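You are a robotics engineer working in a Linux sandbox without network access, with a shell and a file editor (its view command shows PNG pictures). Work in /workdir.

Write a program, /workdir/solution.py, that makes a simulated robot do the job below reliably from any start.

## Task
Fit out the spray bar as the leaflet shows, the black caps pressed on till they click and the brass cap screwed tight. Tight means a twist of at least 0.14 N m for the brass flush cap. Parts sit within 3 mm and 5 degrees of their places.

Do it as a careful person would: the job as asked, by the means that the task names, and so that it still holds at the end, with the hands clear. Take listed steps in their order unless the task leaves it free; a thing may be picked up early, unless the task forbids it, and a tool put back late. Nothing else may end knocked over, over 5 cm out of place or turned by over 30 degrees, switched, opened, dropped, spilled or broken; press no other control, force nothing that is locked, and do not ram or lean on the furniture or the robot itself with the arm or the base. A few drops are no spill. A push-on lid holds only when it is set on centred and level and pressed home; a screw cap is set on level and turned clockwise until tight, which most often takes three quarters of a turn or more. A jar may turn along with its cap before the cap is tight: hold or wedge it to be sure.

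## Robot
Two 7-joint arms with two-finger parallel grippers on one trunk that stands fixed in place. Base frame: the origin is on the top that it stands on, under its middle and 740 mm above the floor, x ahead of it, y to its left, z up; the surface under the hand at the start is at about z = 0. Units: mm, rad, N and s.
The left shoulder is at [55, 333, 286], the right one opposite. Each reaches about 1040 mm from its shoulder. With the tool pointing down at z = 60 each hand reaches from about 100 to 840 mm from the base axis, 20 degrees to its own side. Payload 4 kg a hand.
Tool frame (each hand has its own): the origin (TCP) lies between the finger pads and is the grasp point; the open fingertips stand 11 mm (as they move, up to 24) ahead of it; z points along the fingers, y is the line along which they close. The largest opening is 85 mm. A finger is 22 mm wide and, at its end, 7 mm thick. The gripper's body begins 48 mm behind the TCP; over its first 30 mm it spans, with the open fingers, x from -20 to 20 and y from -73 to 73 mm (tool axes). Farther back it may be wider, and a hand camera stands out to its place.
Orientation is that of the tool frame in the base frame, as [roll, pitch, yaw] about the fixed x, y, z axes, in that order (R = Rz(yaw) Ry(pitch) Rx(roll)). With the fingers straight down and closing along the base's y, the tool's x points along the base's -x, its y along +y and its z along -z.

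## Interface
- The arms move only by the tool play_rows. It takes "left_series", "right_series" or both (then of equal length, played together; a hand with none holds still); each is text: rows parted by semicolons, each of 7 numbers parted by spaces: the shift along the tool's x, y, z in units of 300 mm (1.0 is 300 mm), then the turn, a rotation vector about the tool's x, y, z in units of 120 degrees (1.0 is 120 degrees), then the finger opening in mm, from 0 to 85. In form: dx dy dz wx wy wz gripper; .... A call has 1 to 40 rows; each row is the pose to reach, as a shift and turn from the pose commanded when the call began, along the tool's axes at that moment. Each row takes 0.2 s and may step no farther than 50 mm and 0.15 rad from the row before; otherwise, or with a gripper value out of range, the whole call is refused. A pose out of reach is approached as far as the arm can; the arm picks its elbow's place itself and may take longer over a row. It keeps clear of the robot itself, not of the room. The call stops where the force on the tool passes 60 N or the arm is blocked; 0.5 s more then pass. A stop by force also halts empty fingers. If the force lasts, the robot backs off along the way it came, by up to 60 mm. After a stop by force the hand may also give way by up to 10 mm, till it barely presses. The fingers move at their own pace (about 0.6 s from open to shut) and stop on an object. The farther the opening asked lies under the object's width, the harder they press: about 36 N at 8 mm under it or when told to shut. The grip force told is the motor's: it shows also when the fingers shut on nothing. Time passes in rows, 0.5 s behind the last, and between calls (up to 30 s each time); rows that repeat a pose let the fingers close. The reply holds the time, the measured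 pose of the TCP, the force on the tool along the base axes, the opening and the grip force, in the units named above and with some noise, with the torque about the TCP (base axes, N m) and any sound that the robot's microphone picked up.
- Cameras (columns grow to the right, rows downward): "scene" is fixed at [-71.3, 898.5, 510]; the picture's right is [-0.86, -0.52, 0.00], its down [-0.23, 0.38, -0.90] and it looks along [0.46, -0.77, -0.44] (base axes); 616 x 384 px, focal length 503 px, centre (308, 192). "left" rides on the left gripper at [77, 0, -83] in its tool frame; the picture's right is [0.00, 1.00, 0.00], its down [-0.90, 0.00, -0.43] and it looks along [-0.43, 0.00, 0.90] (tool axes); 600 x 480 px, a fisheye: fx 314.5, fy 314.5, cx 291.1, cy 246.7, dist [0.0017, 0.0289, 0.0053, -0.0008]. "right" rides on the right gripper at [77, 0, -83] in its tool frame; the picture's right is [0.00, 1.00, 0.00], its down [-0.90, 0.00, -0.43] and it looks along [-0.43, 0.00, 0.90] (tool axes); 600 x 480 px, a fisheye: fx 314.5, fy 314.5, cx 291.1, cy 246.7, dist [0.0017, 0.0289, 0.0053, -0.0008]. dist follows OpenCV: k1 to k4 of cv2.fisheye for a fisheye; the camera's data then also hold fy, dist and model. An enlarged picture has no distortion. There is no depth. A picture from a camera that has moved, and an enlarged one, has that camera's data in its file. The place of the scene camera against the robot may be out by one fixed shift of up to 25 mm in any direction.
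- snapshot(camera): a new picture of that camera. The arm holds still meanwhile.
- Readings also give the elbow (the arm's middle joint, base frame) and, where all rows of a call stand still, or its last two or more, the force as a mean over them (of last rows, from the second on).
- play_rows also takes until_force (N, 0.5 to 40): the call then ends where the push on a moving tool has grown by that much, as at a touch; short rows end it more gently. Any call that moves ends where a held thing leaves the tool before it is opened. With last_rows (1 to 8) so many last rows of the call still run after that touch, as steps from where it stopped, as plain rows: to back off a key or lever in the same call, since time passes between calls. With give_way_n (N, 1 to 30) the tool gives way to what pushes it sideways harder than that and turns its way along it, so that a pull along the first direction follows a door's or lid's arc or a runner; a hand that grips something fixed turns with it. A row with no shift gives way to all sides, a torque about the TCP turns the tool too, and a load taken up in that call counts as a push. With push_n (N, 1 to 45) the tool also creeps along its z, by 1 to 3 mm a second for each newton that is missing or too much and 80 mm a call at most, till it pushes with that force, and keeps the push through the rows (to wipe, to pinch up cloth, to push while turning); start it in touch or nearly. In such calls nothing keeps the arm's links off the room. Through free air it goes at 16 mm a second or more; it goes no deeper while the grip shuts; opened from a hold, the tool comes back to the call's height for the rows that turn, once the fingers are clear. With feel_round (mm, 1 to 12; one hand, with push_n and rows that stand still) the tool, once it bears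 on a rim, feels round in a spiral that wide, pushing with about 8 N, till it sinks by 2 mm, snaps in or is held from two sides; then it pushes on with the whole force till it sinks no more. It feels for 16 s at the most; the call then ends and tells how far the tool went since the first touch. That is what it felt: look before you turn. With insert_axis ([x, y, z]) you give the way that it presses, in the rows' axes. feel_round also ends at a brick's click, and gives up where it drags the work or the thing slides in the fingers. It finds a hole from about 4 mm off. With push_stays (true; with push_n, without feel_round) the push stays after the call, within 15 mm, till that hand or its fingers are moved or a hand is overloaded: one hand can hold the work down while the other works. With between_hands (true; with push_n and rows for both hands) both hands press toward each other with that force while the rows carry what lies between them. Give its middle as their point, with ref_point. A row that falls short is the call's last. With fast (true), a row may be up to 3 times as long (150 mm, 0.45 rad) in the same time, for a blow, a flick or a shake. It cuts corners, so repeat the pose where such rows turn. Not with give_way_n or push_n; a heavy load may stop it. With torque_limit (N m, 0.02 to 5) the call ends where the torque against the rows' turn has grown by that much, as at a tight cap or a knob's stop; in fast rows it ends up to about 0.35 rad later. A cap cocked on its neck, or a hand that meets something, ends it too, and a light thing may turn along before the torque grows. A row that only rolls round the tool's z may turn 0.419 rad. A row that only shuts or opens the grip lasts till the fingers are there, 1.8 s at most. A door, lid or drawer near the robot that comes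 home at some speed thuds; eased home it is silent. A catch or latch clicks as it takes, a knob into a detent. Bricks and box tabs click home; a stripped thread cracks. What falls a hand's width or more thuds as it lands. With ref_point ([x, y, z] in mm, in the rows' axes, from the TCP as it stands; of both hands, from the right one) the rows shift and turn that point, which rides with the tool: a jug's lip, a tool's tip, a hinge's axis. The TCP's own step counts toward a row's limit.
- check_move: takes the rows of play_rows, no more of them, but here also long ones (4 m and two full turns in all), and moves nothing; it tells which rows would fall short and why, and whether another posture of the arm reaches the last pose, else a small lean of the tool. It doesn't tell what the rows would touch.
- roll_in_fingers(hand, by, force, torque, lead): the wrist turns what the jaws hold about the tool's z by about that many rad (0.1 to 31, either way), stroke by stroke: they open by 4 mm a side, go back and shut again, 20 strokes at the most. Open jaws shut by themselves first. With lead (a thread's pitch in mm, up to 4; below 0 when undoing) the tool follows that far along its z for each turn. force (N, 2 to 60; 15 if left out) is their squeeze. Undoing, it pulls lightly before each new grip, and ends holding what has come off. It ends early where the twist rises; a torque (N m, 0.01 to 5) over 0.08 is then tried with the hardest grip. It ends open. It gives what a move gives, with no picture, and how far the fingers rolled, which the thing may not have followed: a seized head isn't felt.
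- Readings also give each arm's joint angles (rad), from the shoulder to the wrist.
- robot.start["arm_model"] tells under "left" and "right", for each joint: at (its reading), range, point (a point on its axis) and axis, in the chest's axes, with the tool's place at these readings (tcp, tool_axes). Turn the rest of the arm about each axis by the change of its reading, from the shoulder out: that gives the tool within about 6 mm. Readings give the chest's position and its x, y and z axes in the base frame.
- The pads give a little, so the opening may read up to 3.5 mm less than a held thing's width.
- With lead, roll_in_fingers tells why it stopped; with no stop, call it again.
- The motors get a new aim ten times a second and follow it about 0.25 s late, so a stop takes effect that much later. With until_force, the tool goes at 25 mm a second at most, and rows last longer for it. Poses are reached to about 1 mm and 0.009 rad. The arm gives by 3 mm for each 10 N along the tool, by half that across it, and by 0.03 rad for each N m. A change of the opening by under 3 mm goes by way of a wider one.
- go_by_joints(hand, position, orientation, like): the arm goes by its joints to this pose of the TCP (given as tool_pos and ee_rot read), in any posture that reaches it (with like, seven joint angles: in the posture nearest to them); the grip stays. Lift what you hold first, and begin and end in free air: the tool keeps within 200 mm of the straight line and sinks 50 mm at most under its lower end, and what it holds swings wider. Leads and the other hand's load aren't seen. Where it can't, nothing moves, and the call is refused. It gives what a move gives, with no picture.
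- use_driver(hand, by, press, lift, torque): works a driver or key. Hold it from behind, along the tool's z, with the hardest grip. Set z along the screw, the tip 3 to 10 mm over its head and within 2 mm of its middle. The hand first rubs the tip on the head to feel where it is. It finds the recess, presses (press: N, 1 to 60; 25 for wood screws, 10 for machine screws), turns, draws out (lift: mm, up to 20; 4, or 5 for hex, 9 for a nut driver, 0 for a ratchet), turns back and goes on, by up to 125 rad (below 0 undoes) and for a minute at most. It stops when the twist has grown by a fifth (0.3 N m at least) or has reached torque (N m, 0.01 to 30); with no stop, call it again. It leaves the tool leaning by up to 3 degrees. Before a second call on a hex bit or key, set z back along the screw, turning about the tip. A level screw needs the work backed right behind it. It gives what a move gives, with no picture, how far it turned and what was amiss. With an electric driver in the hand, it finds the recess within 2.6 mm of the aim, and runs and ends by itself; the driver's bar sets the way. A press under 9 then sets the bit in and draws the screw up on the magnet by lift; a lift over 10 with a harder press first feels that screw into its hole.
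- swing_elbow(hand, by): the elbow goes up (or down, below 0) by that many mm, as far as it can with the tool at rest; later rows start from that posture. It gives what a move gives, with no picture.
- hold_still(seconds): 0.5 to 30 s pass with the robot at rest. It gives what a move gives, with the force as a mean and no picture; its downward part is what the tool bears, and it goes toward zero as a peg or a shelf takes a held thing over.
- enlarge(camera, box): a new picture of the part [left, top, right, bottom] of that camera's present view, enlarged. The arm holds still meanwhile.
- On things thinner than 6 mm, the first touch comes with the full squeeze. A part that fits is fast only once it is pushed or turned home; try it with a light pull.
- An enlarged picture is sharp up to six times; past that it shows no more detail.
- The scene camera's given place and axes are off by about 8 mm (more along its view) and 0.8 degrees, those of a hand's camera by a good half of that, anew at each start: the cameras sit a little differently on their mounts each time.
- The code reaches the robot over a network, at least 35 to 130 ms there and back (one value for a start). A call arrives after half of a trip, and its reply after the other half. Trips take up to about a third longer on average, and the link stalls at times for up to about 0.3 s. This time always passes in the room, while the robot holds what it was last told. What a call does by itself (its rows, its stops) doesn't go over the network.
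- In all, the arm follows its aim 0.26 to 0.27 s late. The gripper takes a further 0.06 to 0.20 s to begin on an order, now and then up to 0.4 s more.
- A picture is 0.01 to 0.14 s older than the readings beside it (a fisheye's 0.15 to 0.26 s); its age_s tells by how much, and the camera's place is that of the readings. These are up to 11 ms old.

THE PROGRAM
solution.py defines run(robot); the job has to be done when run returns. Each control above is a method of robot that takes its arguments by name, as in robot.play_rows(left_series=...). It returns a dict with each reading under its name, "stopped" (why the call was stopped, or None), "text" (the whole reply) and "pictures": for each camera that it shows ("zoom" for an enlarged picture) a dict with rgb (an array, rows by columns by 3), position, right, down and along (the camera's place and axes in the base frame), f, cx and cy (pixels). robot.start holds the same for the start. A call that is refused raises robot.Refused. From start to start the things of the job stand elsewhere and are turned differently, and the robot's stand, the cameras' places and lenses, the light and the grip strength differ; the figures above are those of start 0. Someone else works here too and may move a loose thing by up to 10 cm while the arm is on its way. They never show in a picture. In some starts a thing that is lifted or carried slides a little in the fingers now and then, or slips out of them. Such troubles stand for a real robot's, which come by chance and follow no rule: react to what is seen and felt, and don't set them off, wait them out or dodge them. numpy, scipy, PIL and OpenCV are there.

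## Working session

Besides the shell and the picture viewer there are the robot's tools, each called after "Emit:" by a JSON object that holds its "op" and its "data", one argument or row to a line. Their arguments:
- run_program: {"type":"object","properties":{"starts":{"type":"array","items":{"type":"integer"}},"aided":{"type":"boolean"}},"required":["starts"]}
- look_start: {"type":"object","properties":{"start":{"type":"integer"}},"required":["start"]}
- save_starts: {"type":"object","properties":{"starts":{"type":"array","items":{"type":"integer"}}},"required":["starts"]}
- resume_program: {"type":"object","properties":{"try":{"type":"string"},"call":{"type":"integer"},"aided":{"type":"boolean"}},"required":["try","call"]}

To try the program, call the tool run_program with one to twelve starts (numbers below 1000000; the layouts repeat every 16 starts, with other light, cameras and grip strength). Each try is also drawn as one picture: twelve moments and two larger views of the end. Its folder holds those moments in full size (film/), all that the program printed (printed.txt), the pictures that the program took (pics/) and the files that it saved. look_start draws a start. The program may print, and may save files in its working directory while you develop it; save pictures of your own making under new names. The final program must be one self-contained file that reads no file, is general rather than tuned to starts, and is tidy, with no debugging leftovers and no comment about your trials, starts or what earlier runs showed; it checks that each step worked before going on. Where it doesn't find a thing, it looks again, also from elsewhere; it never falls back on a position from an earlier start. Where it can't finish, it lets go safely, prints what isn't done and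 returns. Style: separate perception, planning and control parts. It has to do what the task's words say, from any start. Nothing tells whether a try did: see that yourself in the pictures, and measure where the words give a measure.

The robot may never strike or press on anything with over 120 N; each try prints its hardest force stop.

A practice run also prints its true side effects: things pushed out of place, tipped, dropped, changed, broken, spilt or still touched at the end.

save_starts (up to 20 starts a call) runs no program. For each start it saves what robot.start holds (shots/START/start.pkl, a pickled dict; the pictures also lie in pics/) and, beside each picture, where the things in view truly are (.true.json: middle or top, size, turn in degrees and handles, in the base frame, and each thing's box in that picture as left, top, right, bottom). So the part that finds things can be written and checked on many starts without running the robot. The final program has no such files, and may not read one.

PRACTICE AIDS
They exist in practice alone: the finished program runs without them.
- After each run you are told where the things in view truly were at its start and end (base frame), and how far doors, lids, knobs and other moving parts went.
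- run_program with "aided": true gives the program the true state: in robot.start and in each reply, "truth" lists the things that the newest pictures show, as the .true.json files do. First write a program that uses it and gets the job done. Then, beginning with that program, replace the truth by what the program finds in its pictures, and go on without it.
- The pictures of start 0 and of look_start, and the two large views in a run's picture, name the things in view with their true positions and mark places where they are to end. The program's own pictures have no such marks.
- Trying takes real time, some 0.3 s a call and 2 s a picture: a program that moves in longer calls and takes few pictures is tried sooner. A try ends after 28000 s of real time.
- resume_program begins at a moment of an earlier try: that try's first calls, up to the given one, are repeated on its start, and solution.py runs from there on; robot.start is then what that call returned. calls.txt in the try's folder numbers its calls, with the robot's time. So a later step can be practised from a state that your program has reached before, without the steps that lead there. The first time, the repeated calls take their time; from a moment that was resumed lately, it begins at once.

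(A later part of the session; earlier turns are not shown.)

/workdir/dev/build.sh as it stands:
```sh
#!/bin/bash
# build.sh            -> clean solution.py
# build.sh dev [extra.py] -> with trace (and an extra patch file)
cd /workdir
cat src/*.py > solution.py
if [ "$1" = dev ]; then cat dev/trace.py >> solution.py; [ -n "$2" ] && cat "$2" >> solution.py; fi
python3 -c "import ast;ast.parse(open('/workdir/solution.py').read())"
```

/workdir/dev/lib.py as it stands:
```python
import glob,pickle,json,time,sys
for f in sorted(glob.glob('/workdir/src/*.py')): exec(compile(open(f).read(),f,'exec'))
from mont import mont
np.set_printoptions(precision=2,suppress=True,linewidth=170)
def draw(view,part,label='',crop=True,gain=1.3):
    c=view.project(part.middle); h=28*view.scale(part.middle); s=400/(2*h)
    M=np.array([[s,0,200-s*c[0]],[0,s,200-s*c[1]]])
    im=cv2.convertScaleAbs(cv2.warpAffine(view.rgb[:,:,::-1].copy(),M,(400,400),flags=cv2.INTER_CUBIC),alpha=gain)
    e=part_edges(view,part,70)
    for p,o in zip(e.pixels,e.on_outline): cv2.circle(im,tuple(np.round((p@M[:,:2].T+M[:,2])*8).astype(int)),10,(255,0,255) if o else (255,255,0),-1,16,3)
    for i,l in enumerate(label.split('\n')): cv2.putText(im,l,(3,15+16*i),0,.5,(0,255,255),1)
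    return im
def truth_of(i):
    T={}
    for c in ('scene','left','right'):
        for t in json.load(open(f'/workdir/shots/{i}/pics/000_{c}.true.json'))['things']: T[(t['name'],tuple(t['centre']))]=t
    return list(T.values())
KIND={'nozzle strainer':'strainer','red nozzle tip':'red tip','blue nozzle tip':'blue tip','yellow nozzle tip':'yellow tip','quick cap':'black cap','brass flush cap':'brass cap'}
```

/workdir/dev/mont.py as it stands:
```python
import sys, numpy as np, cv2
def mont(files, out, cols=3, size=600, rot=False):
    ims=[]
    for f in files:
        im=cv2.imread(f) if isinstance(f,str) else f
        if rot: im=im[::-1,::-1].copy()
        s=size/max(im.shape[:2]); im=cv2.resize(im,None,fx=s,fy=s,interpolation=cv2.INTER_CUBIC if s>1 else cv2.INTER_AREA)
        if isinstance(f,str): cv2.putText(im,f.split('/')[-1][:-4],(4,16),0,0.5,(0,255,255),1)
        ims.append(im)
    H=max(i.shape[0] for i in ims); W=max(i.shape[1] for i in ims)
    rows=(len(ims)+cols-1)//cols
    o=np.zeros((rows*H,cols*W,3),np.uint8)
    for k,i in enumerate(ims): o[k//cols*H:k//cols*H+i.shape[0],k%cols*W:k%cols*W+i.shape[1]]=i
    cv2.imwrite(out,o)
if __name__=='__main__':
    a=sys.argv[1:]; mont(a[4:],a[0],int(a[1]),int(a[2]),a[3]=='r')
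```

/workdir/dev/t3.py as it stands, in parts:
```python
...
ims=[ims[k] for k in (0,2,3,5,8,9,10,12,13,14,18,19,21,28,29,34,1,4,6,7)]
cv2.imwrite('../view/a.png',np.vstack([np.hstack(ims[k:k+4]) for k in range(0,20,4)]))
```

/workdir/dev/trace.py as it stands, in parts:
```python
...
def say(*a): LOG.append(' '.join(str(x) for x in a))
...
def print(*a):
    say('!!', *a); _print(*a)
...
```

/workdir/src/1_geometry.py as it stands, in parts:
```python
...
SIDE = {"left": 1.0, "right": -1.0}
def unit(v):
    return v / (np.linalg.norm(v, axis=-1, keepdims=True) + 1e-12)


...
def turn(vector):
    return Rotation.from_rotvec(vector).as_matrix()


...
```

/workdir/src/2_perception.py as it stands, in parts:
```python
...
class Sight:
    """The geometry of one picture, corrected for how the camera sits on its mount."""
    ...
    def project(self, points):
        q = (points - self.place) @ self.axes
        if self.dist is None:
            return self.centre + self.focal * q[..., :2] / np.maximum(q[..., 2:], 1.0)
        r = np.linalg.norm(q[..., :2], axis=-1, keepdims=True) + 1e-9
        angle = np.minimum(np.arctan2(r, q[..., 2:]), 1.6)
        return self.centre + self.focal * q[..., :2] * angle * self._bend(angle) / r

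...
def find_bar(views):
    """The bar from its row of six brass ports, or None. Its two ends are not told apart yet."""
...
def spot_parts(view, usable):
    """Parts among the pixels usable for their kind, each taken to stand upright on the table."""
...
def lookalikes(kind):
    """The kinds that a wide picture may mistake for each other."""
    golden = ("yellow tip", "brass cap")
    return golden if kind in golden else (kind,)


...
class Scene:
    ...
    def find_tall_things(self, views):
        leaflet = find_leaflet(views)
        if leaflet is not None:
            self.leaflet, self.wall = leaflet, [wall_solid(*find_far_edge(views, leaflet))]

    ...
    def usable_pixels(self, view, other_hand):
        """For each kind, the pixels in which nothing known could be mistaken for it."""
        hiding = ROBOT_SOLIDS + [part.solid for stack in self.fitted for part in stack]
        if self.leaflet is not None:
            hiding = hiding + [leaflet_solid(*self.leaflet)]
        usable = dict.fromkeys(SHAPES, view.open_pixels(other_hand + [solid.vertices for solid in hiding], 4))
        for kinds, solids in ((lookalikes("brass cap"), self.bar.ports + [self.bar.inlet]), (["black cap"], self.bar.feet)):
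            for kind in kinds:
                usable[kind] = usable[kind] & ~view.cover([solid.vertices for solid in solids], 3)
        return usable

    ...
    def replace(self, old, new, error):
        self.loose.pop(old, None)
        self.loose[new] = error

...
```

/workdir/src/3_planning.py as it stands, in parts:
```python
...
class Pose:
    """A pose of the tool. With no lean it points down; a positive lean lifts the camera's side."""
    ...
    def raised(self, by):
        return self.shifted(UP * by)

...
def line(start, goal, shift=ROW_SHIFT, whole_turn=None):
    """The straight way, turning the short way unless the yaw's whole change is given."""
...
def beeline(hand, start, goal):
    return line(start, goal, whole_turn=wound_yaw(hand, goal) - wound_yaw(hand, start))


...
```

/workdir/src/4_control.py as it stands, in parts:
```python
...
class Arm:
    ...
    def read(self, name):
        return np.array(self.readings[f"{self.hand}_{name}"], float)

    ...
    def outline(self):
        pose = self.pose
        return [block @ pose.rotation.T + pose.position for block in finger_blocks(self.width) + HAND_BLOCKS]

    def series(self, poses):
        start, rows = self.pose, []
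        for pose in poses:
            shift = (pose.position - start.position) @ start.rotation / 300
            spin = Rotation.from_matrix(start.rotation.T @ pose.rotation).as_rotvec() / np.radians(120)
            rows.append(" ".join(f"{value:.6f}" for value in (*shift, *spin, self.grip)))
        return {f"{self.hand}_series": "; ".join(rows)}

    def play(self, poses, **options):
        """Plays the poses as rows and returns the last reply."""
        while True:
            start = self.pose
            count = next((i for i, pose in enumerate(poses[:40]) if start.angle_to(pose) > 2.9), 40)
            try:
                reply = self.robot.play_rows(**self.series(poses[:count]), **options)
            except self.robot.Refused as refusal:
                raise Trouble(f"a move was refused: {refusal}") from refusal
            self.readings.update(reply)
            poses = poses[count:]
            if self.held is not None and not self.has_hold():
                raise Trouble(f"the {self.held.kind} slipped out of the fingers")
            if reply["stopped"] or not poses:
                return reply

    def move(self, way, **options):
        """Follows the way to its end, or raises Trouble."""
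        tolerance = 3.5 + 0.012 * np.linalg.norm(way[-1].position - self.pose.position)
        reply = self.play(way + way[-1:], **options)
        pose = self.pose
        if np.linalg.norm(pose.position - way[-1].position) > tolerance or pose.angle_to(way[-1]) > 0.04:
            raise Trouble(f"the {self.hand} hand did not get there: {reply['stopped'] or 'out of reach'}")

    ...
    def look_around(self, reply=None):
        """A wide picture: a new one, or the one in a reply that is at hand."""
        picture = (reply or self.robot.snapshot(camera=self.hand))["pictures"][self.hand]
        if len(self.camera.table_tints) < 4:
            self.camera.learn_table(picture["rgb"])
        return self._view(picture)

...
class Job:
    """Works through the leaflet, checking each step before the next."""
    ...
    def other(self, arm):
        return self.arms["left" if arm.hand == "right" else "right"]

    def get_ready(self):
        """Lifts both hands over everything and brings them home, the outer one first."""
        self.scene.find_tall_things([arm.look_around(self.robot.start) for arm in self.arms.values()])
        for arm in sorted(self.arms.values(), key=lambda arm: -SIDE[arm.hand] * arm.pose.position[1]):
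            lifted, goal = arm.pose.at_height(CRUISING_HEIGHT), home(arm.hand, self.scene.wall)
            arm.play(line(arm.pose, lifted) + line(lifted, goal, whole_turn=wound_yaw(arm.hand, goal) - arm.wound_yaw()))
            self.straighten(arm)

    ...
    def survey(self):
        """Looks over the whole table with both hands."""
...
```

```bash
cd /workdir; for s in 12 0 16; do echo == $s; grep -v 'snapshot\|enlarge' runs/008_start$s/log.txt | sed -E "s/ F \[.*\] T \[[^]]*\]//" | cut -c1-330 | grep -v '^  File\|^    \|^Trace' ; grep -E 'find_|calib|orient' runs/008_start$s/log.txt | cut -c1-250| grep '^     '; done
```

```text
== 12
1   t=6.7 play r 25  [ 391.8 -479.2  380.2] [160.7   0.2   0.1] w 85.3 0.1 q [-0.2  0.1  0.3  1.5 -0.   1.5  0.1] {"right joints allow a turn about the tool's z of": [3.142, -2.967]}
2   t=10.3 play r 15  [ 368.5 -443.8  381.2] [-90.    0.1  -0.1] w 85.3 0.0 q [-0.2  0.   0.1  1.6 -0.   1.5  1.9] {"right joints allow a turn about the tool's z of": [4.887, -1.047]}
3   t=13.7 play l 14  [312.8 118.7 378.3] [89.7  0.2 -0.3] w 85.1 0.0 q [ 0.9  0.   0.2  1.6 -0.   1.5  0.9] {"left joints allow a turn about the tool's z of": [2.094, -3.84]}
> survey 
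5   t=15.2 play l 4  [380.2  19.9 340.3] [90.  -0.2  0.3] w 85.1 0.1 q [ 0.9  0.3  0.2  1.4 -0.1  1.5  0.9] {"left joints allow a turn about the tool's z of": [2.269, -4.712]}
8   t=16.8 play l 4  [311.2 116.9 378.8] [90.5 -0.1 -0.1] w 85.1 0.0 q [ 0.9  0.   0.2  1.6 -0.   1.5  0.9] {"left joints allow a turn about the tool's z of": [2.094, -3.84]}
10   t=18.0 play r 3  [ 381.6 -500.9  338. ] [-90.2   0.2  -0.2] w 85.3 0.1 q [-0.3  0.1  0.2  1.6 -0.   1.4  2.1] {"right joints allow a turn about the tool's z of": [5.236, -0.873]}
13   t=20.2 play r 7  [ 376.7 -259.1  340.6] [-89.8  -0.3   0.4] w 85.3 0.0 q [ 0.1  0.  -0.1  1.7  0.   1.4  1.3] {"right joints allow a turn about the tool's z of": [4.363, -1.571]}
16   t=22.6 play r 7  [381.5 -22.2 344. ] [-90.    0.   -0.3] w 85.3 0.0 q [ 0.5  0.3 -0.3  1.3  0.1  1.5  0.7] {"right joints allow a turn about the tool's z of": [4.014, -3.142]}
< survey [('black cap', -34, -154), ('black cap', 240, -113), ('black cap', 289, -322), ('black cap', 316, -188), ('black cap', 325, -5), ('black cap', 399, -492), ('black cap', 401, -276), ('black cap', 452, -205), ('black cap', 756, -708), ('black cap', 1017, -449), ('black cap', 1048, -420), ('blue tip', 269, -384), ('blue ti
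19   t=30.5 play r 8  [ 276.6 -270.8  253.5] [-115.     0.1    0.3] w 85.3 0.0 q [ 0.2 -0.1 -0.1  2.2 -0.   1.1  0.9] {"right joints allow a turn about the tool's z of": [4.014, -2.269]}
22   t=34.1 play r 14  [ 307.  -238.5  104.9] [155.2  -0.2   0.1] w 85.3 0.1 q [ 0.3  0.3 -0.1  2.4  0.   0.5 -0.8] {"right joints allow a turn about the tool's z of": [4.014, -5.585]}
!! Traceback (most recent call last):
<run_path>.Trouble: the right hand did not get there: out of reach

      find_leaflet [465.   -52.5   -0.71] 0.6s
      find_far_edge [596.04  99.91  -0.79] 0.4s
      find_bar Bar[ 301. -221.] 2.3602 1.3s
      find_leaflet [456.   -58.    -0.74] 0.7s
      find_far_edge [601.81 101.36  -0.77] 0.5s
      find_racks [array([177.5 ,  80.5 ,   2.36]), array([ 604.  , -342.  ,    2.35])] 1.3s
== 0
1   t=4.5 play l 14  [369.6 441.8 378.7] [90.1  0.4  0.1] w 85.3 0.0 q [-1.5  0.4 -1.6  1.6  0.4  1.6  1.5] {"left joints allow a turn about the tool's z of": [2.269, -4.887]}
2   t=9.5 go_b l 1  [370.  442.9 380.1] [89.9 -0.2  0.2] w 85.3 0.0 q [-0.5  0.  -0.1  1.6  0.   1.5  1.9] 
3   t=14.2 play r 16  [ 369.5 -442.1  379.5] [-89.7   0.1  -0. ] w 85.1 0.0 q [ 0.1  0.   0.4  1.6 -0.   1.5  1.9] {"right joints allow a turn about the tool's z of": [4.887, -1.047]}
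> survey 
5   t=15.5 play l 3  [379.6 499.7 337.4] [89.9  0.3 -0. ] w 85.3 0.1 q [-0.6  0.1 -0.1  1.6  0.   1.4  2.1] {"left joints allow a turn about the tool's z of": [1.047, -5.236]}
8   t=17.9 play l 7  [381.4 260.  341. ] [90.  -0.1 -0.1] w 85.3 0.1 q [-0.1  0.1 -0.4  1.7  0.   1.4  1.3] {"left joints allow a turn about the tool's z of": [1.745, -4.363]}
11   t=20.2 play l 7  [381.4  17.9 341.9] [90.  -0.1 -0.1] w 85.3 0.0 q [ 0.4  0.4 -0.6  1.3  0.2  1.5  0.6] {"left joints allow a turn about the tool's z of": [3.142, -4.014]}
14   t=23.2 play l 11  [365.4 443.8 376.8] [90.   0.1 -0.2] w 85.3 0.0 q [-0.4  0.  -0.1  1.6  0.   1.5  1.9] {"left joints allow a turn about the tool's z of": [1.047, -4.887]}
16   t=24.6 play r 3  [ 378.  -500.5  340.7] [-90.1   0.1   0.1] w 85.1 0.1 q [-0.1  0.1  0.5  1.6 -0.1  1.4  2.1] {"right joints allow a turn about the tool's z of": [6.283, -0.873]}
19   t=27.6 play r 7  [ 378.8 -258.8  341.3] [-90.3  -0.2   0.1] w 85.1 0.1 q [ 0.4  0.   0.1  1.7 -0.   1.4  1.4] {"right joints allow a turn about the tool's z of": [4.363, -1.571]}
22   t=29.9 play r 7  [379.6 -21.  340.5] [-89.8   0.   -0.3] w 85.1 0.0 q [ 0.8  0.3  0.   1.4 -0.   1.5  0.8] {"right joints allow a turn about the tool's z of": [4.712, -2.443]}
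< survey [('black cap', 150, -524), ('black cap', 268, 779), ('black cap', 276, 149), ('black cap', 315, 780), ('black cap', 333, 779), ('black cap', 337, 13), ('black cap', 337, 244), ('black cap', 442, 87), ('black cap', 462, 150), ('black cap', 482, 776), ('black cap', 514, 775), ('black cap', 718, 339), ('black cap', 720, -5
25   t=40.3 play r 11  [371.3 106.7 252.4] [-20.1  -0.2  -0.1] w 85.1 0.1 q [ 0.8  0.6 -0.2  1.2  0.1  1.3  1.7] {"right joints allow a turn about the tool's z of": [5.585, -1.745]}
27     check right hand would fall short: row 25, 26, 27, 28, 29, 30 (row 25: joint 6, 7 at its end (1 is at the shoulder); short by 1.0 mm and 0.768 rad; another posture of the arm reaches the last pose)
28     check right hand would fall short: row 25, 26, 27, 28, 29, 30 (row 25: joint 6, 7 at its end (1 is at the shoulder); short by 1.0 mm and 0.768 rad; another posture of the arm reaches the last pose)
29     check right hand would fall short: row 25, 26, 27, 28, 29, 30, 31, 32 (row 25: joint 6, 7 at its end (1 is at the shoulder); short by 1.0 mm and 0.855 rad; another posture of the arm reaches the last pose)
30     check right hand would fall short: row 25, 26, 27, 28, 29, 30, 31, 32 (row 25: joint 6, 7 at its end (1 is at the shoulder); short by 1.0 mm and 0.855 rad; another posture of the arm reaches the last pose)
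31     check right hand would fall short: row 25, 26, 27, 28, 29, 30, 31 (row 25: joint 6, 7 at its end (1 is at the shoulder); short by 0.0 mm and 0.838 rad; another posture of the arm reaches the last pose)
32     check right hand would fall short: row 25, 26, 27, 28, 29, 30, 31 (row 25: joint 6, 7 at its end (1 is at the shoulder); short by 0.0 mm and 0.838 rad; another posture of the arm reaches the last pose)
33     check right hand would fall short: row 25, 26, 27, 28, 29, 30, 31 (row 25: joint 6, 7 at its end (1 is at the shoulder); short by 2.0 mm and 0.89 rad; another posture of the arm reaches the last pose)
34     check right hand would fall short: row 25, 26, 27, 28, 29, 30, 31 (row 25: joint 6, 7 at its end (1 is at the shoulder); short by 2.0 mm and 0.89 rad; another posture of the arm reaches the last pose)
35     check right hand would fall short: row 25, 26, 27, 28, 29, 30 (row 25: joint 6, 7 at its end (1 is at the shoulder); short by 1.0 mm and 0.768 rad; another posture of the arm reaches the last pose)
36     check right hand would fall short: row 25, 26, 27, 28, 29, 30 (row 25: joint 6, 7 at its end (1 is at the shoulder); short by 1.0 mm and 0.768 rad; another posture of the arm reaches the last pose)
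37     check right hand would fall short: row 25, 26, 27, 28, 29, 30, 31, 32 (row 25: joint 6, 7 at its end (1 is at the shoulder); short by 1.0 mm and 0.855 rad; another posture of the arm reaches the last pose)
38     check right hand would fall short: row 25, 26, 27, 28, 29, 30, 31, 32 (row 25: joint 6, 7 at its end (1 is at the shoulder); short by 1.0 mm and 0.855 rad; another posture of the arm reaches the last pose)
39     check right hand would fall short: row 25, 26, 27, 28, 29, 30 (row 25: joint 7 at its end (1 is at the shoulder); short by 1.0 mm and 0.785 rad; another posture of the arm reaches the last pose)
40     check right hand would fall short: row 25, 26, 27, 28, 29, 30 (row 25: joint 6, 7 at its end (1 is at the shoulder); short by 1.0 mm and 0.663 rad; another posture of the arm reaches the last pose)
41     check right hand would fall short: row 25, 26, 27, 28, 29, 30 (row 25: joint 6, 7 at its end (1 is at the shoulder); short by 1.0 mm and 0.82 rad; another posture of the arm reaches the last pose)
42     check right hand would fall short: row 25, 26, 27, 28, 29, 30 (row 25: joint 6, 7 at its end (1 is at the shoulder); short by 2.0 mm and 0.681 rad; another posture of the arm reaches the last pose)
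43     check right hand would fall short: row 25, 26, 27, 28, 29, 30, 31 (row 25: joint 6, 7 at its end (1 is at the shoulder); short by 0.0 mm and 0.82 rad; another posture of the arm reaches the last pose)
44     check right hand would fall short: row 25, 26, 27, 28, 29, 30, 31 (row 25: joint 6, 7 at its end (1 is at the shoulder); short by 0.0 mm and 0.82 rad; another posture of the arm reaches the last pose)
45     check right hand would fall short: row 25, 26, 27, 28, 29, 30, 31 (row 25: joint 6, 7 at its end (1 is at the shoulder); short by 2.0 mm and 0.89 rad; another posture of the arm reaches the last pose)
46     check right hand would fall short: row 25, 26, 27, 28, 29, 30, 31 (row 25: joint 6, 7 at its end (1 is at the shoulder); short by 2.0 mm and 0.89 rad; another posture of the arm reaches the last pose)
47     check right hand would fall short: row 25, 26, 27, 28, 29, 30, 31 (row 25: joint 7 at its end (1 is at the shoulder); short by 0.0 mm and 0.838 rad; another posture of the arm reaches the last pose)
48     check right hand would fall short: row 25, 26, 27, 28, 29, 30 (row 25: joint 6, 7 at its end (1 is at the shoulder); short by 1.0 mm and 0.663 rad; another posture of the arm reaches the last pose)
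49     check right hand would fall short: row 25, 26, 27, 28, 29, 30, 31 (row 25: joint 6, 7 at its end (1 is at the shoulder); short by 1.0 mm and 0.873 rad; another posture of the arm reaches the last pose)
50     check right hand would fall short: row 25, 26, 27, 28, 29, 30 (row 25: joint 6, 7 at its end (1 is at the shoulder); short by 1.0 mm and 0.698 rad; another posture of the arm reaches the last pose)
52   t=44.9 play r 4  [360.9  88.2 154.2] [-20.2   0.2   0.1] w 85.1 0.2 q [ 0.8  0.6 -0.3  1.5  0.2  1.   1.7] {"right joints allow a turn about the tool's z of": [5.76, -1.92]}
55   t=47.4 play r 8  [315.5  95.8 108.7] [-70.4   0.1   0.3] w 85.1 0.0 q [ 1.   0.7 -0.   1.6  0.   0.9  0.9] {"right joints allow a turn about the tool's z of": [4.712, -2.967]}
58   t=53.2 play r 15  [ 369.7 -440.7  383.9] [-89.8  -0.4  -0.1] w 85.1 0.1 q [ 0.1  0.   0.5  1.6 -0.   1.5  1.9] {"right joints allow a turn about the tool's z of": [4.887, -1.047]}
60   t=56.2 play l 11  [259.5 148.1 254.2] [159.3   0.    0. ] w 85.3 0.0 q [-1.  -0.3 -1.4  2.  -0.3  1.2  0.1] {"left joints allow a turn about the tool's z of": [5.061, -4.189]}
63   t=59.9 play l 14  [313.3 142.1 107.1] [-110.6   -0.4    0. ] w 85.3 0.0 q [-1.6 -0.9 -1.6  2.2 -1.   1.2 -0.7] {"left joints allow a turn about the tool's z of": [4.712, -2.618]}
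66   t=62.3 play l 8  [267.5 135.6 155. ] [-160.6   -0.1   -0. ] w 85.3 0.0 q [-1.4 -0.6 -1.6  2.2 -0.7  1.1 -0.1] {"left joints allow a turn about the tool's z of": [3.84, -3.491]}
69   t=66.0 play l 14  [311.9 160.7 107.7] [109.1  -0.4  -0.2] w 85.3 0.1 q [-1.9 -0.5 -2.2  2.2 -0.6  0.7  1.4] {"left joints allow a turn about the tool's z of": [2.269, -5.236]}
offs [array([0.22, 0.89, 0.33]), array([ 0.74, -0.57, -0.48])]
!! Not done: (survey only).
      find_leaflet [530.   100.    -1.57] 0.6s
      find_far_edge [734.   100.    -1.59] 0.4s
      find_bar Bar[314. 128.] 1.5668 2.0s
      find_leaflet [538.5  102.5   -1.54] 0.9s
      find_far_edge [745.4  108.9   -1.55] 0.6s
      find_racks [array([431.5 , 429.5 ,   1.56]), array([ 437.  , -160.  ,    1.59])] 1.5s
      orient_bar Bar[309.97 135.77] 4.7084 0.2s
      calibrate (array([ -0.5 ,   5.58,   5.75,   3.15, -17.57,   3.64]), Bar[314.65 129.14] 4.6993, np.float64(0.17)) 1.0s
      calibrate (array([  1.69,   0.26,  -5.34,  -1.06, -22.  ,   3.67]), Bar[314.48 130.78] 4.6927, np.float64(0.19)) 1.6s
== 16
1   t=4.4 play l 14  [369.6 444.  378.8] [90.   0.1 -0.1] w 85.0 0.1 q [ 1.5 -0.5  1.3  1.6  0.4  1.6  1.4] {"left joints allow a turn about the tool's z of": [2.269, -4.887]}
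2   t=9.8 go_b l 1  [370.2 444.  380.1] [89.9  0.2  0. ] w 85.0 0.0 q [-0.3  0.   0.   1.6 -0.   1.5  1.9] 
3   t=13.2 play r 14  [ 369.7 -444.3  384. ] [-90.    0.3  -0. ] w 85.0 0.0 q [ 0.1  0.   0.5  1.6 -0.   1.5  2. ] {"right joints allow a turn about the tool's z of": [4.887, -1.047]}
> survey 
5   t=14.5 play l 3  [377.7 499.4 339.1] [90.3 -0.4 -0.1] w 85.0 0.0 q [-0.4  0.1  0.1  1.6 -0.   1.4  2.1] {"left joints allow a turn about the tool's z of": [1.047, -5.236]}
8   t=16.6 play l 7  [379.2 258.5 341. ] [89.9  0.1 -0. ] w 85.0 0.1 q [-0.   0.1 -0.2  1.7  0.   1.4  1.3] {"left joints allow a turn about the tool's z of": [1.745, -4.363]}
11   t=18.9 play l 7  [379.5  23.9 340.5] [89.9  0.1 -0. ] w 85.0 0.1 q [ 0.5  0.3 -0.4  1.4  0.1  1.5  0.7] {"left joints allow a turn about the tool's z of": [3.142, -4.014]}
14   t=21.8 play l 11  [369.9 443.  378.5] [90.   0.2  0.1] w 85.0 0.0 q [-0.3  0.   0.1  1.6 -0.   1.5  1.9] {"left joints allow a turn about the tool's z of": [1.047, -4.887]}
16   t=23.1 play r 3  [ 378.6 -500.1  340.6] [-90.3  -0.2  -0. ] w 85.0 0.1 q [ 0.   0.1  0.6  1.6 -0.1  1.4  2.1] {"right joints allow a turn about the tool's z of": [6.283, -0.873]}
19   t=25.2 play r 7  [ 380.1 -256.3  340.6] [-89.9  -0.1  -0.1] w 85.0 0.0 q [ 0.4  0.   0.2  1.7 -0.   1.4  1.4] {"right joints allow a turn about the tool's z of": [4.363, -1.571]}
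22   t=27.3 play r 7  [383.6 -19.4 343. ] [-89.9  -0.1  -0.1] w 85.0 0.0 q [ 0.8  0.3  0.1  1.3 -0.   1.5  0.8] {"right joints allow a turn about the tool's z of": [4.712, -2.443]}
< survey [('black cap', 146, -536), ('black cap', 240, 47), ('black cap', 245, 781), ('black cap', 272, 131), ('black cap', 295, 781), ('black cap', 331, 782), ('black cap', 341, 15), ('black cap', 341, 239), ('black cap', 433, 72), ('black cap', 453, 132), ('black cap', 501, 783), ('black cap', 566, -504), ('black cap', 615, -5
25   t=37.9 play r 11  [257.9 105.3 255. ] [-159.6    0.1   -0.2] w 85.0 0.1 q [ 1.3  0.4  0.3  1.5 -0.1  1.2 -0.7] {"right joints allow a turn about the tool's z of": [2.967, -4.712]}
28   t=41.4 play r 14  [312.2 113.2 111.3] [110.2   0.1   0.1] w 85.0 0.0 q [ 1.4  0.7  0.6  1.6 -0.5  1.  -1.9] {"right joints allow a turn about the tool's z of": [1.571, -6.109]}
31   t=43.7 play r 8  [268.1 118.4 154.3] [160.8   0.1  -0.4] w 85.0 0.1 q [ 1.4  0.6  0.4  1.6 -0.2  1.  -1.3] {"right joints allow a turn about the tool's z of": [2.269, -5.411]}
34   t=47.2 play r 14  [311.8  94.3 108.7] [-109.7   -0.1    0.2] w 85.0 0.0 q [ 1.   0.6 -0.   1.6  0.   0.9  0.2] {"right joints allow a turn about the tool's z of": [4.189, -3.665]}
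!! Traceback (most recent call last):
<run_path>.Trouble: the views of the bar disagree

      find_leaflet [535.    95.5   -1.55] 0.6s
      find_far_edge [744.97  98.86  -1.56] 0.4s
      find_bar Bar[314. 126.] 1.5788 2.1s
      find_leaflet [538.    92.    -1.57] 0.9s
      find_far_edge [742.    92.    -1.59] 0.7s
      find_racks [array([ 432.5 , -169.5 ,    1.55]), array([434.  , 427.5 ,   1.57])] 1.5s
      orient_bar Bar[308.59 127.86] 4.7204 0.2s
      calibrate (array([ -1.17,  -0.07, -11.5 ,   6.99,   7.98,   5.53]), Bar[314.37 128.06] 4.7177, np.float64(0.84)) 1.5s
```

```bash
cd /workdir && cat >> dev/lib.py <<'EOF'
def load(run):
    start,rec=pickle.load(open(f'/workdir/runs/{run}/rec.pkl','rb'))
    for n,kw,r in rec:
        if isinstance(r,dict):
            for p in (r.get('pictures') or {}).values(): p['rgb']=cv2.imdecode(p['rgb'],-1)
    return start,rec
def rot_of(r,h): return Rotation.from_euler('xyz',r[h+'_ee_rot']).as_matrix()
EOF
cat > dev/t4.py <<'EOF'
from lib import *
for run in sys.argv[1:]:
    start,rec=load(run); print(run)
    cmd={h:(np.array(start[h+'_tool_pos']),rot_of(start,h)) for h in SIDE}; meas=dict(cmd)
    for i,(n,kw,r) in enumerate(rec):
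        if n=='go_by_joints':
            h=kw['hand']; cmd[h]=meas[h]=(np.array(r[h+'_tool_pos']),rot_of(r,h)); print('joints')
        if n!='play_rows': continue
        h='left' if 'left_series' in kw else 'right'
        row=np.array(kw[h+'_series'].split(';')[-1].split(),float)
        f=lambda p:(p[0]+p[1]@row[:3]*300,p[1]@turn(row[3:6]*np.radians(120)))
        cmd[h]=f(cmd[h]); want=f(meas[h]); meas[h]=(np.array(r[h+'_tool_pos']),rot_of(r,h))
        e=lambda a:np.r_[meas[h][0]-a[0],1e3*Rotation.from_matrix(meas[h][1]@a[1].T).as_rotvec()].round(1)
        print(i+1,h[0],round(np.linalg.norm(row[:3])*300),round(np.linalg.norm(row[3:6])*120),'vs integrated',e(cmd[h]),'vs from measured',e(want))
EOF
cd dev && python3 t4.py 008_start12 008_start0
```

```text
008_start12
1 r 122 161 vs integrated [ 1.   0.1 -0.5 -2.6 -3.3  2.9] vs from measured [ 1.   0.1 -0.5 -2.6 -3.3  2.9]
2 r 41 109 vs integrated [-0.7  0.3 -0.2 -0.6 -1.7  3.1] vs from measured [-1.6  0.2  0.5  2.   1.6  0.2]
3 l 210 90 vs integrated [ 0.1  1.1 -1.6 -4.  -4.6 -5.2] vs from measured [ 0.1  1.1 -1.6 -4.  -4.6 -5.2]
5 l 125 0 vs integrated [-0.4  0.4 -0.4 -0.   1.  -5.4] vs from measured [-0.1 -0.3  0.5  4.   5.6 -0.2]
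8 l 125 0 vs integrated [-1.5  0.1 -1.2  2.  -0.6  3.4] vs from measured [-1.7 -0.6 -0.8  2.  -1.6  8.8]
10 r 71 0 vs integrated [ 1.   0.3 -2.8  3.4  3.9 -2.7] vs from measured [ 1.5  0.1 -2.7  4.   5.6 -5.8]
13 r 240 0 vs integrated [-1.7  2.  -1.6 -1.6 -2.8  1.5] vs from measured [-3.4  1.6  0.4 -5.  -6.6  4.2]
16 r 239 1 vs integrated [-0.6  0.3  1.7 -1.6  2.8  1.7] vs from measured [ 1.4 -1.7  3.7 -0.   5.6  0.2]
19 r 289 25 vs integrated [ 0.3  5.   2.  -2.1 -3.1 -1.8] vs from measured [ 0.8  5.1 -0.4 -0.5 -5.9 -3.5]
22 r 153 90 vs integrated [-0.5  0.1 -2.  -2.3  0.3 -2.4] vs from measured [-1.4 -4.5 -4.  -0.2  3.4 -0.7]
008_start0
1 l 157 90 vs integrated [-0.3 -0.9 -0.9 -7.   1.6  1.8] vs from measured [-0.3 -0.9 -0.9 -7.   1.6  1.8]
joints
3 r 430 90 vs integrated [ 0.2  0.8 -0.8  2.   0.6  5.2] vs from measured [ 0.2  0.8 -0.8  2.   0.6  5.2]
5 l 70 0 vs integrated [-0.2  0.1 -2.4 -5.  -0.6 -1.2] vs from measured [-0.2  0.1 -2.4 -5.  -0.6 -1.2]
8 l 240 0 vs integrated [ 0.8  0.9  0.1 -3.  -2.2 -1.4] vs from measured [ 1.4  0.7  1.3  2.  -1.6 -0.2]
11 l 241 0 vs integrated [ 2.1 -0.4  2.8 -1.  -3.8 -1.6] vs from measured [ 1.6 -1.3  2.   2.  -1.6 -0.2]
14 l 427 0 vs integrated [-2.1  0.8 -0.9 -3.  -7.4 -1.8] vs from measured [-4.7  1.1 -3.2 -2.  -3.6 -0.2]
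16 r 71 0 vs integrated [-0.8  0.4 -0.2  4.  -1.   3.4] vs from measured [-1.2 -0.5  0.8  2.  -1.6 -1.8]
19 r 241 0 vs integrated [-2.   1.3  1.7 -0.  -2.6 -2.4] vs from measured [-0.4  0.9  0.9 -4.  -1.6 -5.8]
22 r 239 0 vs integrated [-1.3 -0.2  1.6 -0.   2.   0.8] vs from measured [ 0.1 -1.5 -0.  -0.   4.6  3.2]
25 r 155 70 vs integrated [-0.  -0.8  0.2 -2.9 -1.2  3.3] vs from measured [ 1.6 -0.6 -1.5 -2.9 -3.2  2.5]
52 r 101 0 vs integrated [ 1.3 -1.   0.7 -0.   2.   3.8] vs from measured [1.1 0.1 0.5 2.9 3.2 0.5]
55 r 64 50 vs integrated [-0.3 -1.1  0.7  3.7 -2.6  0.9] vs from measured [-1.5  0.  -0.1  3.8 -4.6 -2.9]
58 r 605 20 vs integrated [-0.1 -0.2  2.2 -3.3 -1.   5.1] vs from measured [ 0.4  1.9  3.4 -7.   1.6  4.2]
60 l 336 69 vs integrated [-1.1 -1.1 -0.5 -1.4 -5.2 -0.6] vs from measured [ 0.7 -1.8  0.3  1.6  2.1  1.2]
63 l 155 90 vs integrated [ 1.4 -1.3 -0.9 -8.1 -3.3  1.8] vs from measured [ 1.8  0.1 -0.7 -6.8  1.9  2.4]
66 l 65 50 vs integrated [ 0.7 -0.5  0.8 -8.2 -1.2  3.9] vs from measured [-0.5  0.6  1.8 -0.1  2.1  2.1]
69 l 69 90 vs integrated [ 1.  -0.8  0.4 -0.4 -2.3  1.7] vs from measured [ 0.3 -0.2 -0.2  7.8 -1.1 -2.1]
```

```bash
cd /workdir && python3 - <<'EOF'
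p='src/4_control.py'; s=open(p).read()
old=s[s.index('    def series(self, poses)'):s.index('    def play(self, poses')]
s=s.replace(old,'''    def series(self, poses):
        """The poses as rows; a turn that passes half a circle is carried on the same way round."""
        start, rows, spin = self.pose, [], np.zeros(3)
        for pose in poses:
            shift = (pose.position - start.position) @ start.rotation
            short = Rotation.from_matrix(start.rotation.T @ pose.rotation).as_rotvec()
            spin = min(short, short - 2 * np.pi * unit(short), key=lambda v: np.linalg.norm(v - spin))
            rows.append(" ".join(f"{value:.6f}" for value in (*shift / 300, *spin / np.radians(120), self.grip)))
        return {f"{self.hand}_series": "; ".join(rows)}

''')
s=s.replace("tolerance = 3.5 + 0.012 *","tolerance = 6 + 0.015 *")
open(p,'w').write(s)
EOF
cat > dev/x_settle.py <<'EOF'

def _only(self):
    self.get_ready()
    arm=self.arms['right']; self.active=arm; R=self.robot
    def cam():
        p=R.enlarge(camera='right',box=[200,200,300,300])['pictures']['zoom']
        return Sight(p,np.zeros(6)).tool_position
    def settle(goal):
        out=[arm.read('tool_pos')-goal.position, cam()-goal.position]
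        for t in (0.5,2):
            arm.readings.update(R.hold_still(seconds=t)); out+=[arm.read('tool_pos')-goal.position, cam()-goal.position]
        say('SETTLE',*[o.round(1) for o in out])
    for goal in (Pose([380,-20,340],-np.pi/2),Pose([280,-270,250],-2.0),Pose([307,-100,170],-3.5)):
        arm.move(beeline('right',arm.pose,goal)); settle(goal)
        arm.move([goal]); settle(goal)
        arm.move([goal]); settle(goal)
        for k in range(3):
            goal=goal.raised(-10); arm.play(line(arm.pose,goal,3),until_force=9); say('DOWN',(arm.pose.position-goal.position).round(1))
    # elbow
    for goal in (Pose([260,-150,260],-1.0),Pose([260,-150,260],-3.0),Pose([300,-120,160],-4.5)):
        arm.move(beeline('right',arm.pose,goal)); say('elbow',arm.read('elbow'))
        r=R.swing_elbow(hand='right',by=200); arm.readings.update(r); say('elbow',arm.read('elbow'),r['text'][:300])
Job.run = _only
Job.withdraw = lambda s: None
Job.unfinished = lambda s: ['(test only)']
EOF
dev/build.sh dev dev/x_settle.py
```

```text
(no output)
```

Emit:
{"op": "run_program", "data": {
  "starts": [8]
}}

```text
start 8: the program ran to its end; ended at 91 s after 71 calls; force stops 0; side effects: none; picture: runs/009_start8/film.png
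truly, at the start (base frame, mm): nozzle strainer middle [557.0, 468.0, 15.0], turned 102.0 degrees; red nozzle tip middle [378.0, -419.0, 13.0], turned 29.0 degrees; nozzle strainer middle [551.0, 372.0, 15.0], turned -172.0 degrees; blue nozzle tip middle [346.0, -370.0, 13.0], turned 4.0 degrees; nozzle strainer middle [146.0, 330.0, 15.0], turned -116.0 degrees; yellow nozzle tip middle [266.0, 94.0, 13.0], turned 152.0 degrees; nozzle strainer middle [425.0, -21.0, 15.0], turned -153.0 degrees; blue nozzle tip middle [273.0, -230.0, 13.0], turned 130.0 degrees; nozzle strainer middle [430.0, 73.0, 15.0], turned 79.0 degrees; red nozzle tip middle [603.0, -145.0, 13.0], turned -82.0 degrees; quick cap middle [192.0, 89.0, 13.0], turned -60.0 degrees; quick cap middle [127.0, 273.0, 13.0], turned -106.0 degrees; quick cap middle [238.0, 187.0, 13.0], turned 91.0 degrees; quick cap middle [357.0, -72.0, 13.0], turned 153.0 degrees; quick cap middle [169.0, -228.0, 13.0], turned -57.0 degrees; brass flush cap middle [184.0, 27.0, 11.0], turned 157.0 degrees
truly, at the end (base frame, mm): nozzle strainer middle [557.0, 468.0, 15.0], turned 102.0 degrees; red nozzle tip middle [378.0, -419.0, 13.0], turned 29.0 degrees; nozzle strainer middle [551.0, 372.0, 15.0], turned -172.0 degrees; blue nozzle tip middle [346.0, -370.0, 13.0], turned 4.0 degrees; nozzle strainer middle [146.0, 330.0, 15.0], turned -116.0 degrees; yellow nozzle tip middle [266.0, 94.0, 13.0], turned 152.0 degrees; nozzle strainer middle [425.0, -21.0, 15.0], turned -153.0 degrees; blue nozzle tip middle [273.0, -230.0, 13.0], turned 130.0 degrees; nozzle strainer middle [430.0, 73.0, 15.0], turned 79.0 degrees; red nozzle tip middle [603.0, -145.0, 13.0], turned -82.0 degrees; quick cap middle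 [192.0, 89.0, 13.0], turned -60.0 degrees; quick cap middle [127.0, 273.0, 13.0], turned -106.0 degrees; quick cap middle [238.0, 187.0, 13.0], turned 91.0 degrees; quick cap middle [357.0, -72.0, 13.0], turned 153.0 degrees; quick cap middle [169.0, -228.0, 13.0], turned -57.0 degrees; brass flush cap middle [184.0, 27.0, 11.0], turned 157.0 degrees
Not done: (test only).
sim 91 s, real 87 s, cpu 2 s, calls 71
```

```bash
cd /workdir && grep -E 'SETTLE|DOWN|elbow|swin|!!' runs/009_start8/log.txt | cut -c1-400
```

```text
SETTLE [-0.4 -1.9  0.1] [-0.3 -1.6 -0.3] [-0.5 -1.8  0.1] [-0.5 -1.4 -0.3] [-0.5 -1.8  0.1] [-0.5 -1.4 -0.3]
SETTLE [-0.4 -1.2  0.9] [-0.2 -0.4  0.5] [-0.4 -1.3  1. ] [-0.2 -0.4  0.6] [-0.4 -1.2  1. ] [-0.2 -0.4  0.6]
SETTLE [-0.9  0.   0.7] [-0.5  0.3  0.6] [-0.9  0.   0.8] [-0.4  0.3  0.5] [-0.9  0.   0.8] [-0.4  0.3  0.5]
DOWN [1.3 0.  0.9]
DOWN [-0.3 -0.1 -1.7]
DOWN [-0.1 -0.6  1.1]
SETTLE [-0.1  0.3  1.9] [0.5 0.3 1.3] [0.4 0.  1.6] [0.5 0.3 1.2] [0.4 0.  1.6] [0.5 0.3 1.2]
SETTLE [-0.5 -0.8  0.5] [-0.2 -0.4  0.1] [-0.5 -0.8  0.5] [-0.2 -0.4  0.1] [-0.5 -0.8  0.5] [-0.2 -0.4  0.1]
SETTLE [-0.6 -0.8  0.5] [-0.3 -0.6  0.1] [-0.6 -0.8  0.4] [-0.3 -0.5  0. ] [-0.6 -0.8  0.4] [-0.3 -0.5  0. ]
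DOWN [ 0.6 -0.7  0.6]
DOWN [-0.5  0.1 -0.8]
DOWN [-0.  -1.3  0.6]
SETTLE [-0.6  0.3  0. ] [-0.6  0.8 -0.3] [-0.6  0.1  0.1] [-0.5  0.5 -0.2] [-0.6  0.1  0.1] [-0.5  0.6 -0.2]
SETTLE [ 0.3 -1.  -0.1] [ 0.5 -0.3 -0.2] [ 0.3 -1.  -0.1] [ 0.5 -0.3 -0.2] [ 0.3 -1.  -0.1] [ 0.5 -0.3 -0.2]
SETTLE [-0.6 -1.2  0.9] [-0.6 -0.4  0.6] [-0.6 -1.2  0.9] [-0.6 -0.3  0.6] [-0.6 -1.2  0.9] [-0.6 -0.4  0.6]
DOWN [ 0.7 -1.  -0.4]
DOWN [-0.5  1.2 -0. ]
DOWN [ 0.4 -1.1  0.4]
elbow [  42.6 -331.3  704.7]
67   t=80.7 swin r 1 {'by': 200} [ 260.5 -149.8  260.1] [-57.2   0.    0.2] F [-0.7, -0.5, -0.3] T [0.02, 0.01, -0.04] w 85.4 0.0 q [-0.3 -0.  -1.   2.  -0.   1.1  1.5] {'right hand out of reach, approached as far as the arm can': 'row 1'}
elbow [  43.5 -332.3  706.6] t: 80.7
left_elbow: [63.7, 358.9, 706.2]
elbow [  44.  -334.   707.9]
69   t=85.8 swin r 1 {'by': 200} [ 259.  -152.2  260.3] [-171.8   -0.2    0. ] F [0.2, -0.1, 0.0] T [-0.02, -0.01, 0.04] w 85.4 0.0 q [-0.3 -0.  -1.   2.  -0.   1.1 -0.5] {'right hand out of reach, approached as far as the arm can': 'row 1'}
elbow [  44.  -334.   707.9] t: 85.8
left_elbow: [63.7, 358.9, 706.2]
elbow [ 185.2 -315.9  686.4]
71   t=90.6 swin r 1 {'by': 200} [ 300.4 -119.4  161.3] [102.2   0.1   0.2] F [0.0, 0.2, 1.1] T [0.0, -0.03, -0.02] w 85.4 0.0 q [ 0.4  0.3 -0.4  2.1  0.1  0.8 -2.2] {'right hand out of reach, approached as far as the arm can': 'row 1'}
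elbow [ 162.8 -292.2  694.1] t: 90.6
left_elbow: [63.7, 358.9, 706.2]
!! Not done: (test only).
```

```bash
cd /workdir/dev && python3 t4.py 009_start8; grep -c . ../runs/009_start8/calls.txt; ls ../runs/005_start8 ../runs/004_start8
```

```text
009_start8
1 l 188 90 vs integrated [-0.2  0.5 -0.6  0.  -5.6  1.8] vs from measured [-0.2  0.5 -0.6  0.  -5.6  1.8]
2 r 279 90 vs integrated [-0.4  0.4 -0.1 -2.  -1.6  0.2] vs from measured [-0.4  0.4 -0.1 -2.  -1.6  0.2]
3 r 425 0 vs integrated [-0.5 -0.6 -1.4 -0.   2.   0.4] vs from measured [-0.  -0.9 -0.4  2.   3.6  0.2]
9 r 1 0 vs integrated [-0.6 -0.7 -1.   2.   5.6 -1.4] vs from measured [-0.1 -0.1  0.4  2.   3.6 -1.8]
15 r 1 0 vs integrated [-1.1  0.3 -0.8  4.   0.  -3.2] vs from measured [-0.5  1.   0.3  2.  -5.6 -1.8]
21 r 10 0 vs integrated [ 0.1  0.4  0.2 -3.   3.6 -3. ] vs from measured [ 1.3  0.   1.  -7.   3.6  0.2]
22 r 11 0 vs integrated [-0.3  0.3 -1.5 -1.   5.2 -2.8] vs from measured [-0.3 -0.1 -1.7  2.   1.6  0.2]
23 r 8 0 vs integrated [-0.4 -0.3 -0.5  1.  -2.4 -2.6] vs from measured [-0.1 -0.6  1.1  2.  -7.6  0.2]
24 r 276 25 vs integrated [-0.7  1.3  0.4 -1.5 -3.   3.8] vs from measured [ 0.3  1.3  1.4 -2.5 -0.6  6.4]
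30 r 2 0 vs integrated [-0.3  1.2  0.1 -2.3  4.6 -0.8] vs from measured [ 0.4 -0.1 -0.3 -0.9  7.7 -4.6]
36 r 0 1 vs integrated [-0.5  1.4  0.1 -3.   3.2 -4.4] vs from measured [-0.2  0.2 -0.  -0.7 -1.4 -3.6]
42 r 10 0 vs integrated [ 0.   0.7  0.5 -4.6  4.6  1. ] vs from measured [ 0.6 -0.7  0.5 -1.6  1.4  5.4]
43 r 11 0 vs integrated [-0.6  0.8 -0.3  3.3  4.9 -2.5] vs from measured [-0.5  0.1 -0.8  7.9  0.3 -3.6]
44 r 9 0 vs integrated [-0.6 -0.5  0.3  2.6  3.5  0.9] vs from measured [-0.  -1.3  0.6 -0.7 -1.4  3.4]
45 r 181 86 vs integrated [-1.2  1.   0.1  1.1  4.  -1.7] vs from measured [-0.2  1.3 -0.5 -1.5  0.6 -2.6]
51 r 1 0 vs integrated [-0.5  0.8 -0.5 -0.3  4.6 -0.3] vs from measured [ 0.7 -0.2 -0.5 -1.5  0.6  1.4]
57 r 1 0 vs integrated [-0.8  0.6 -0.1 -1.8  5.1 -0.9] vs from measured [-0.2 -0.2  0.4 -1.5  0.6 -0.6]
63 r 10 0 vs integrated [-0.1 -0.4 -0.5 -3.3  5.7 -1.5] vs from measured [ 0.7 -1.  -0.4 -1.5  0.6 -0.6]
64 r 10 0 vs integrated [-0.7  0.8 -0.6 -4.8  6.2 -2.1] vs from measured [-0.5  1.2 -0.  -1.5  0.6 -0.6]
65 r 10 0 vs integrated [-0.4 -0.3 -0.2  1.8 -0.5 -3.7] vs from measured [ 0.4 -1.1  0.4  6.6 -6.8 -1.6]
66 r 138 143 vs integrated [ 0.2  0.8 -0.6  3.8 -3.5 -2.3] vs from measured [ 0.9  1.1 -0.3  1.9 -3.   1.4]
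68 r 2 115 vs integrated [-0.4 -0.4 -1.   2.8  0.4 -0.9] vs from measured [-0.6 -1.2 -0.3 -1.   3.9  1.4]
70 r 112 86 vs integrated [ 0.6  1.2 -0.2  0.1  3.5 -0.5] vs from measured [ 1.1  1.4  0.7 -2.7  3.1  0.4]
71
../runs/005_start8:
calls.txt
film
film.png
log.pkl
pics
printed.txt
solution.pyls: cannot access '../runs/004_start8': No such file or directory
```

```bash
cd /workdir && cat > dev/t5.py <<'EOF'
from lib import *
# replays the survey of a run offline
class Fake:
    Refused=KeyError
    def __init__(s,start): s.start=start
def survey_views(run):
    start,rec=load(run); job=Job(Fake(start)); V=[];H=[]
    job.scene.find_tall_things([a.look_around(start) for a in job.arms.values()])
    for n,kw,r in rec:
        if n=='enlarge': break
        if n=='snapshot':
            a=job.arms[kw['camera']]; V.append(a.look_around(r)); H.append(job.other(a).outline())
        elif isinstance(r,dict) and 'left_tool_pos' in r: job.arms['left'].readings.update(r)
    return job,V,H
if __name__=='__main__':
  for run in sys.argv[1:]:
    job,V,H=survey_views(run); sc=job.scene; sc.bar=find_bar(V); t=time.time(); sc.survey(V,H)
    T=[t for t in truth_of(int(run.split('start')[1])%16) if t['name'] in KIND]
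    T=list({(t['name'],round(t['centre'][0],-1),round(t['centre'][1],-1)):t for t in T}.values())
    used=set(); errs=[]
    for t in T:
        c=[p for p in sc.loose if p.kind in lookalikes(KIND[t['name']]) and np.linalg.norm(p.foot[:2]-t['centre'][:2])<25]
        if not c: print('  missed',t['name'],t['centre'])
        else:
            p=min(c,key=lambda p:np.linalg.norm(p.foot[:2]-t['centre'][:2])); used.add(p); errs.append(np.linalg.norm(p.foot[:2]-t['centre'][:2]))
            if p.kind!=KIND[t['name']]: print('  mistaken',t['name'],p.kind)
    print(run,'errs',np.round(errs),'false',[(p.kind,*map(int,p.foot[:2])) for p in sc.loose if p not in used])
  ims=[]
  for v,h in zip(V,H):
    im=cv2.convertScaleAbs(v.rgb[:,:,::-1].copy(),alpha=1.3); u=sc.usable_pixels(v,h); im[~u['black cap']]=im[~u['black cap']]*0.7+[60,0,60]
    for p in spot_parts(v,u):
        c=tuple(v.project(p.middle).astype(int)); cv2.circle(im,c,12,(0,255,255)); cv2.putText(im,p.kind[:3],(c[0]+10,c[1]-8),0,.4,(0,255,255))
    ims.append(im)
  mont(ims,'../view/a.png',3,600)
EOF
cd dev && python3 t5.py 008_start12 008_start7 008_start16 008_start0
```

```text
008_start12 errs [12.  4. 12.  7.  8.  4.  4.  5.  9. 11.  4.  3.  2.  5.  6.] false [('strainer', 535, -915), ('black cap', 755, -708), ('black cap', 315, -187), ('black cap', 240, -113), ('brass cap', 238, -151), ('black cap', 400, -276), ('black cap', 1047, -419), ('black cap', 1016, -449), ('brass cap', 181, -118), ('black cap', -33, -154)]
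  missed quick cap [301.0, 108.0, 13.0]
  missed quick cap [192.0, 167.0, 13.0]
008_start7 errs [7. 2. 0. 4. 2. 1. 3. 5. 8. 7. 3. 2. 6. 2.] false [('black cap', 526, 787), ('black cap', 507, 788), ('black cap', 278, 787), ('black cap', 366, 787), ('black cap', 343, 787), ('brass cap', 258, 290), ('black cap', 287, 250), ('black cap', 118, -529), ('strainer', -14, -518), ('strainer', 45, -518), ('strainer', 248, -520), ('strainer', 284, -519), ('black cap', 28, -519), ('black cap', 249, -521), ('black cap', 290, 17)]
  missed quick cap [366.0, 130.0, 13.0]
008_start16 errs [ 5.  7.  9.  8.  4. 11.  6.  5.  6.  4.  9. 14.  6. 11.  8.] false [('black cap', 500, 782), ('black cap', 294, 780), ('black cap', 245, 780), ('black cap', 331, 781), ('brass cap', 311, 284), ('black cap', 340, 239), ('black cap', 615, -534), ('black cap', 145, -536), ('strainer', 24, -516), ('strainer', 286, -536), ('black cap', 341, 14), ('strainer', 181, -494), ('strainer', 188, -534), ('strainer', 237, -537), ('black cap', 565, -503)]
  missed quick cap [366.0, 130.0, 13.0]
  missed quick cap [232.0, 55.0, 13.0]
008_start0 errs [ 5. 10.  7. 11.  5. 11.  6. 10.  4. 11. 12. 15. 11. 11.] false [('black cap', 717, 338), ('black cap', 513, 775), ('black cap', 482, 776), ('black cap', 332, 778), ('black cap', 315, 779), ('black cap', 268, 779), ('brass cap', 308, 290), ('black cap', 336, 243), ('black cap', 336, 13), ('strainer', 222, -533), ('black cap', 150, -524), ('strainer', 26, -508), ('strainer', 713, -520), ('strainer', 277, -532), ('black cap', 720, -519), ('strainer', 191, -492), ('brass cap', 316, 181), ('brass cap', 316, 129), ('brass cap', 316, 78), ('brass cap', 316, 27)]
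```

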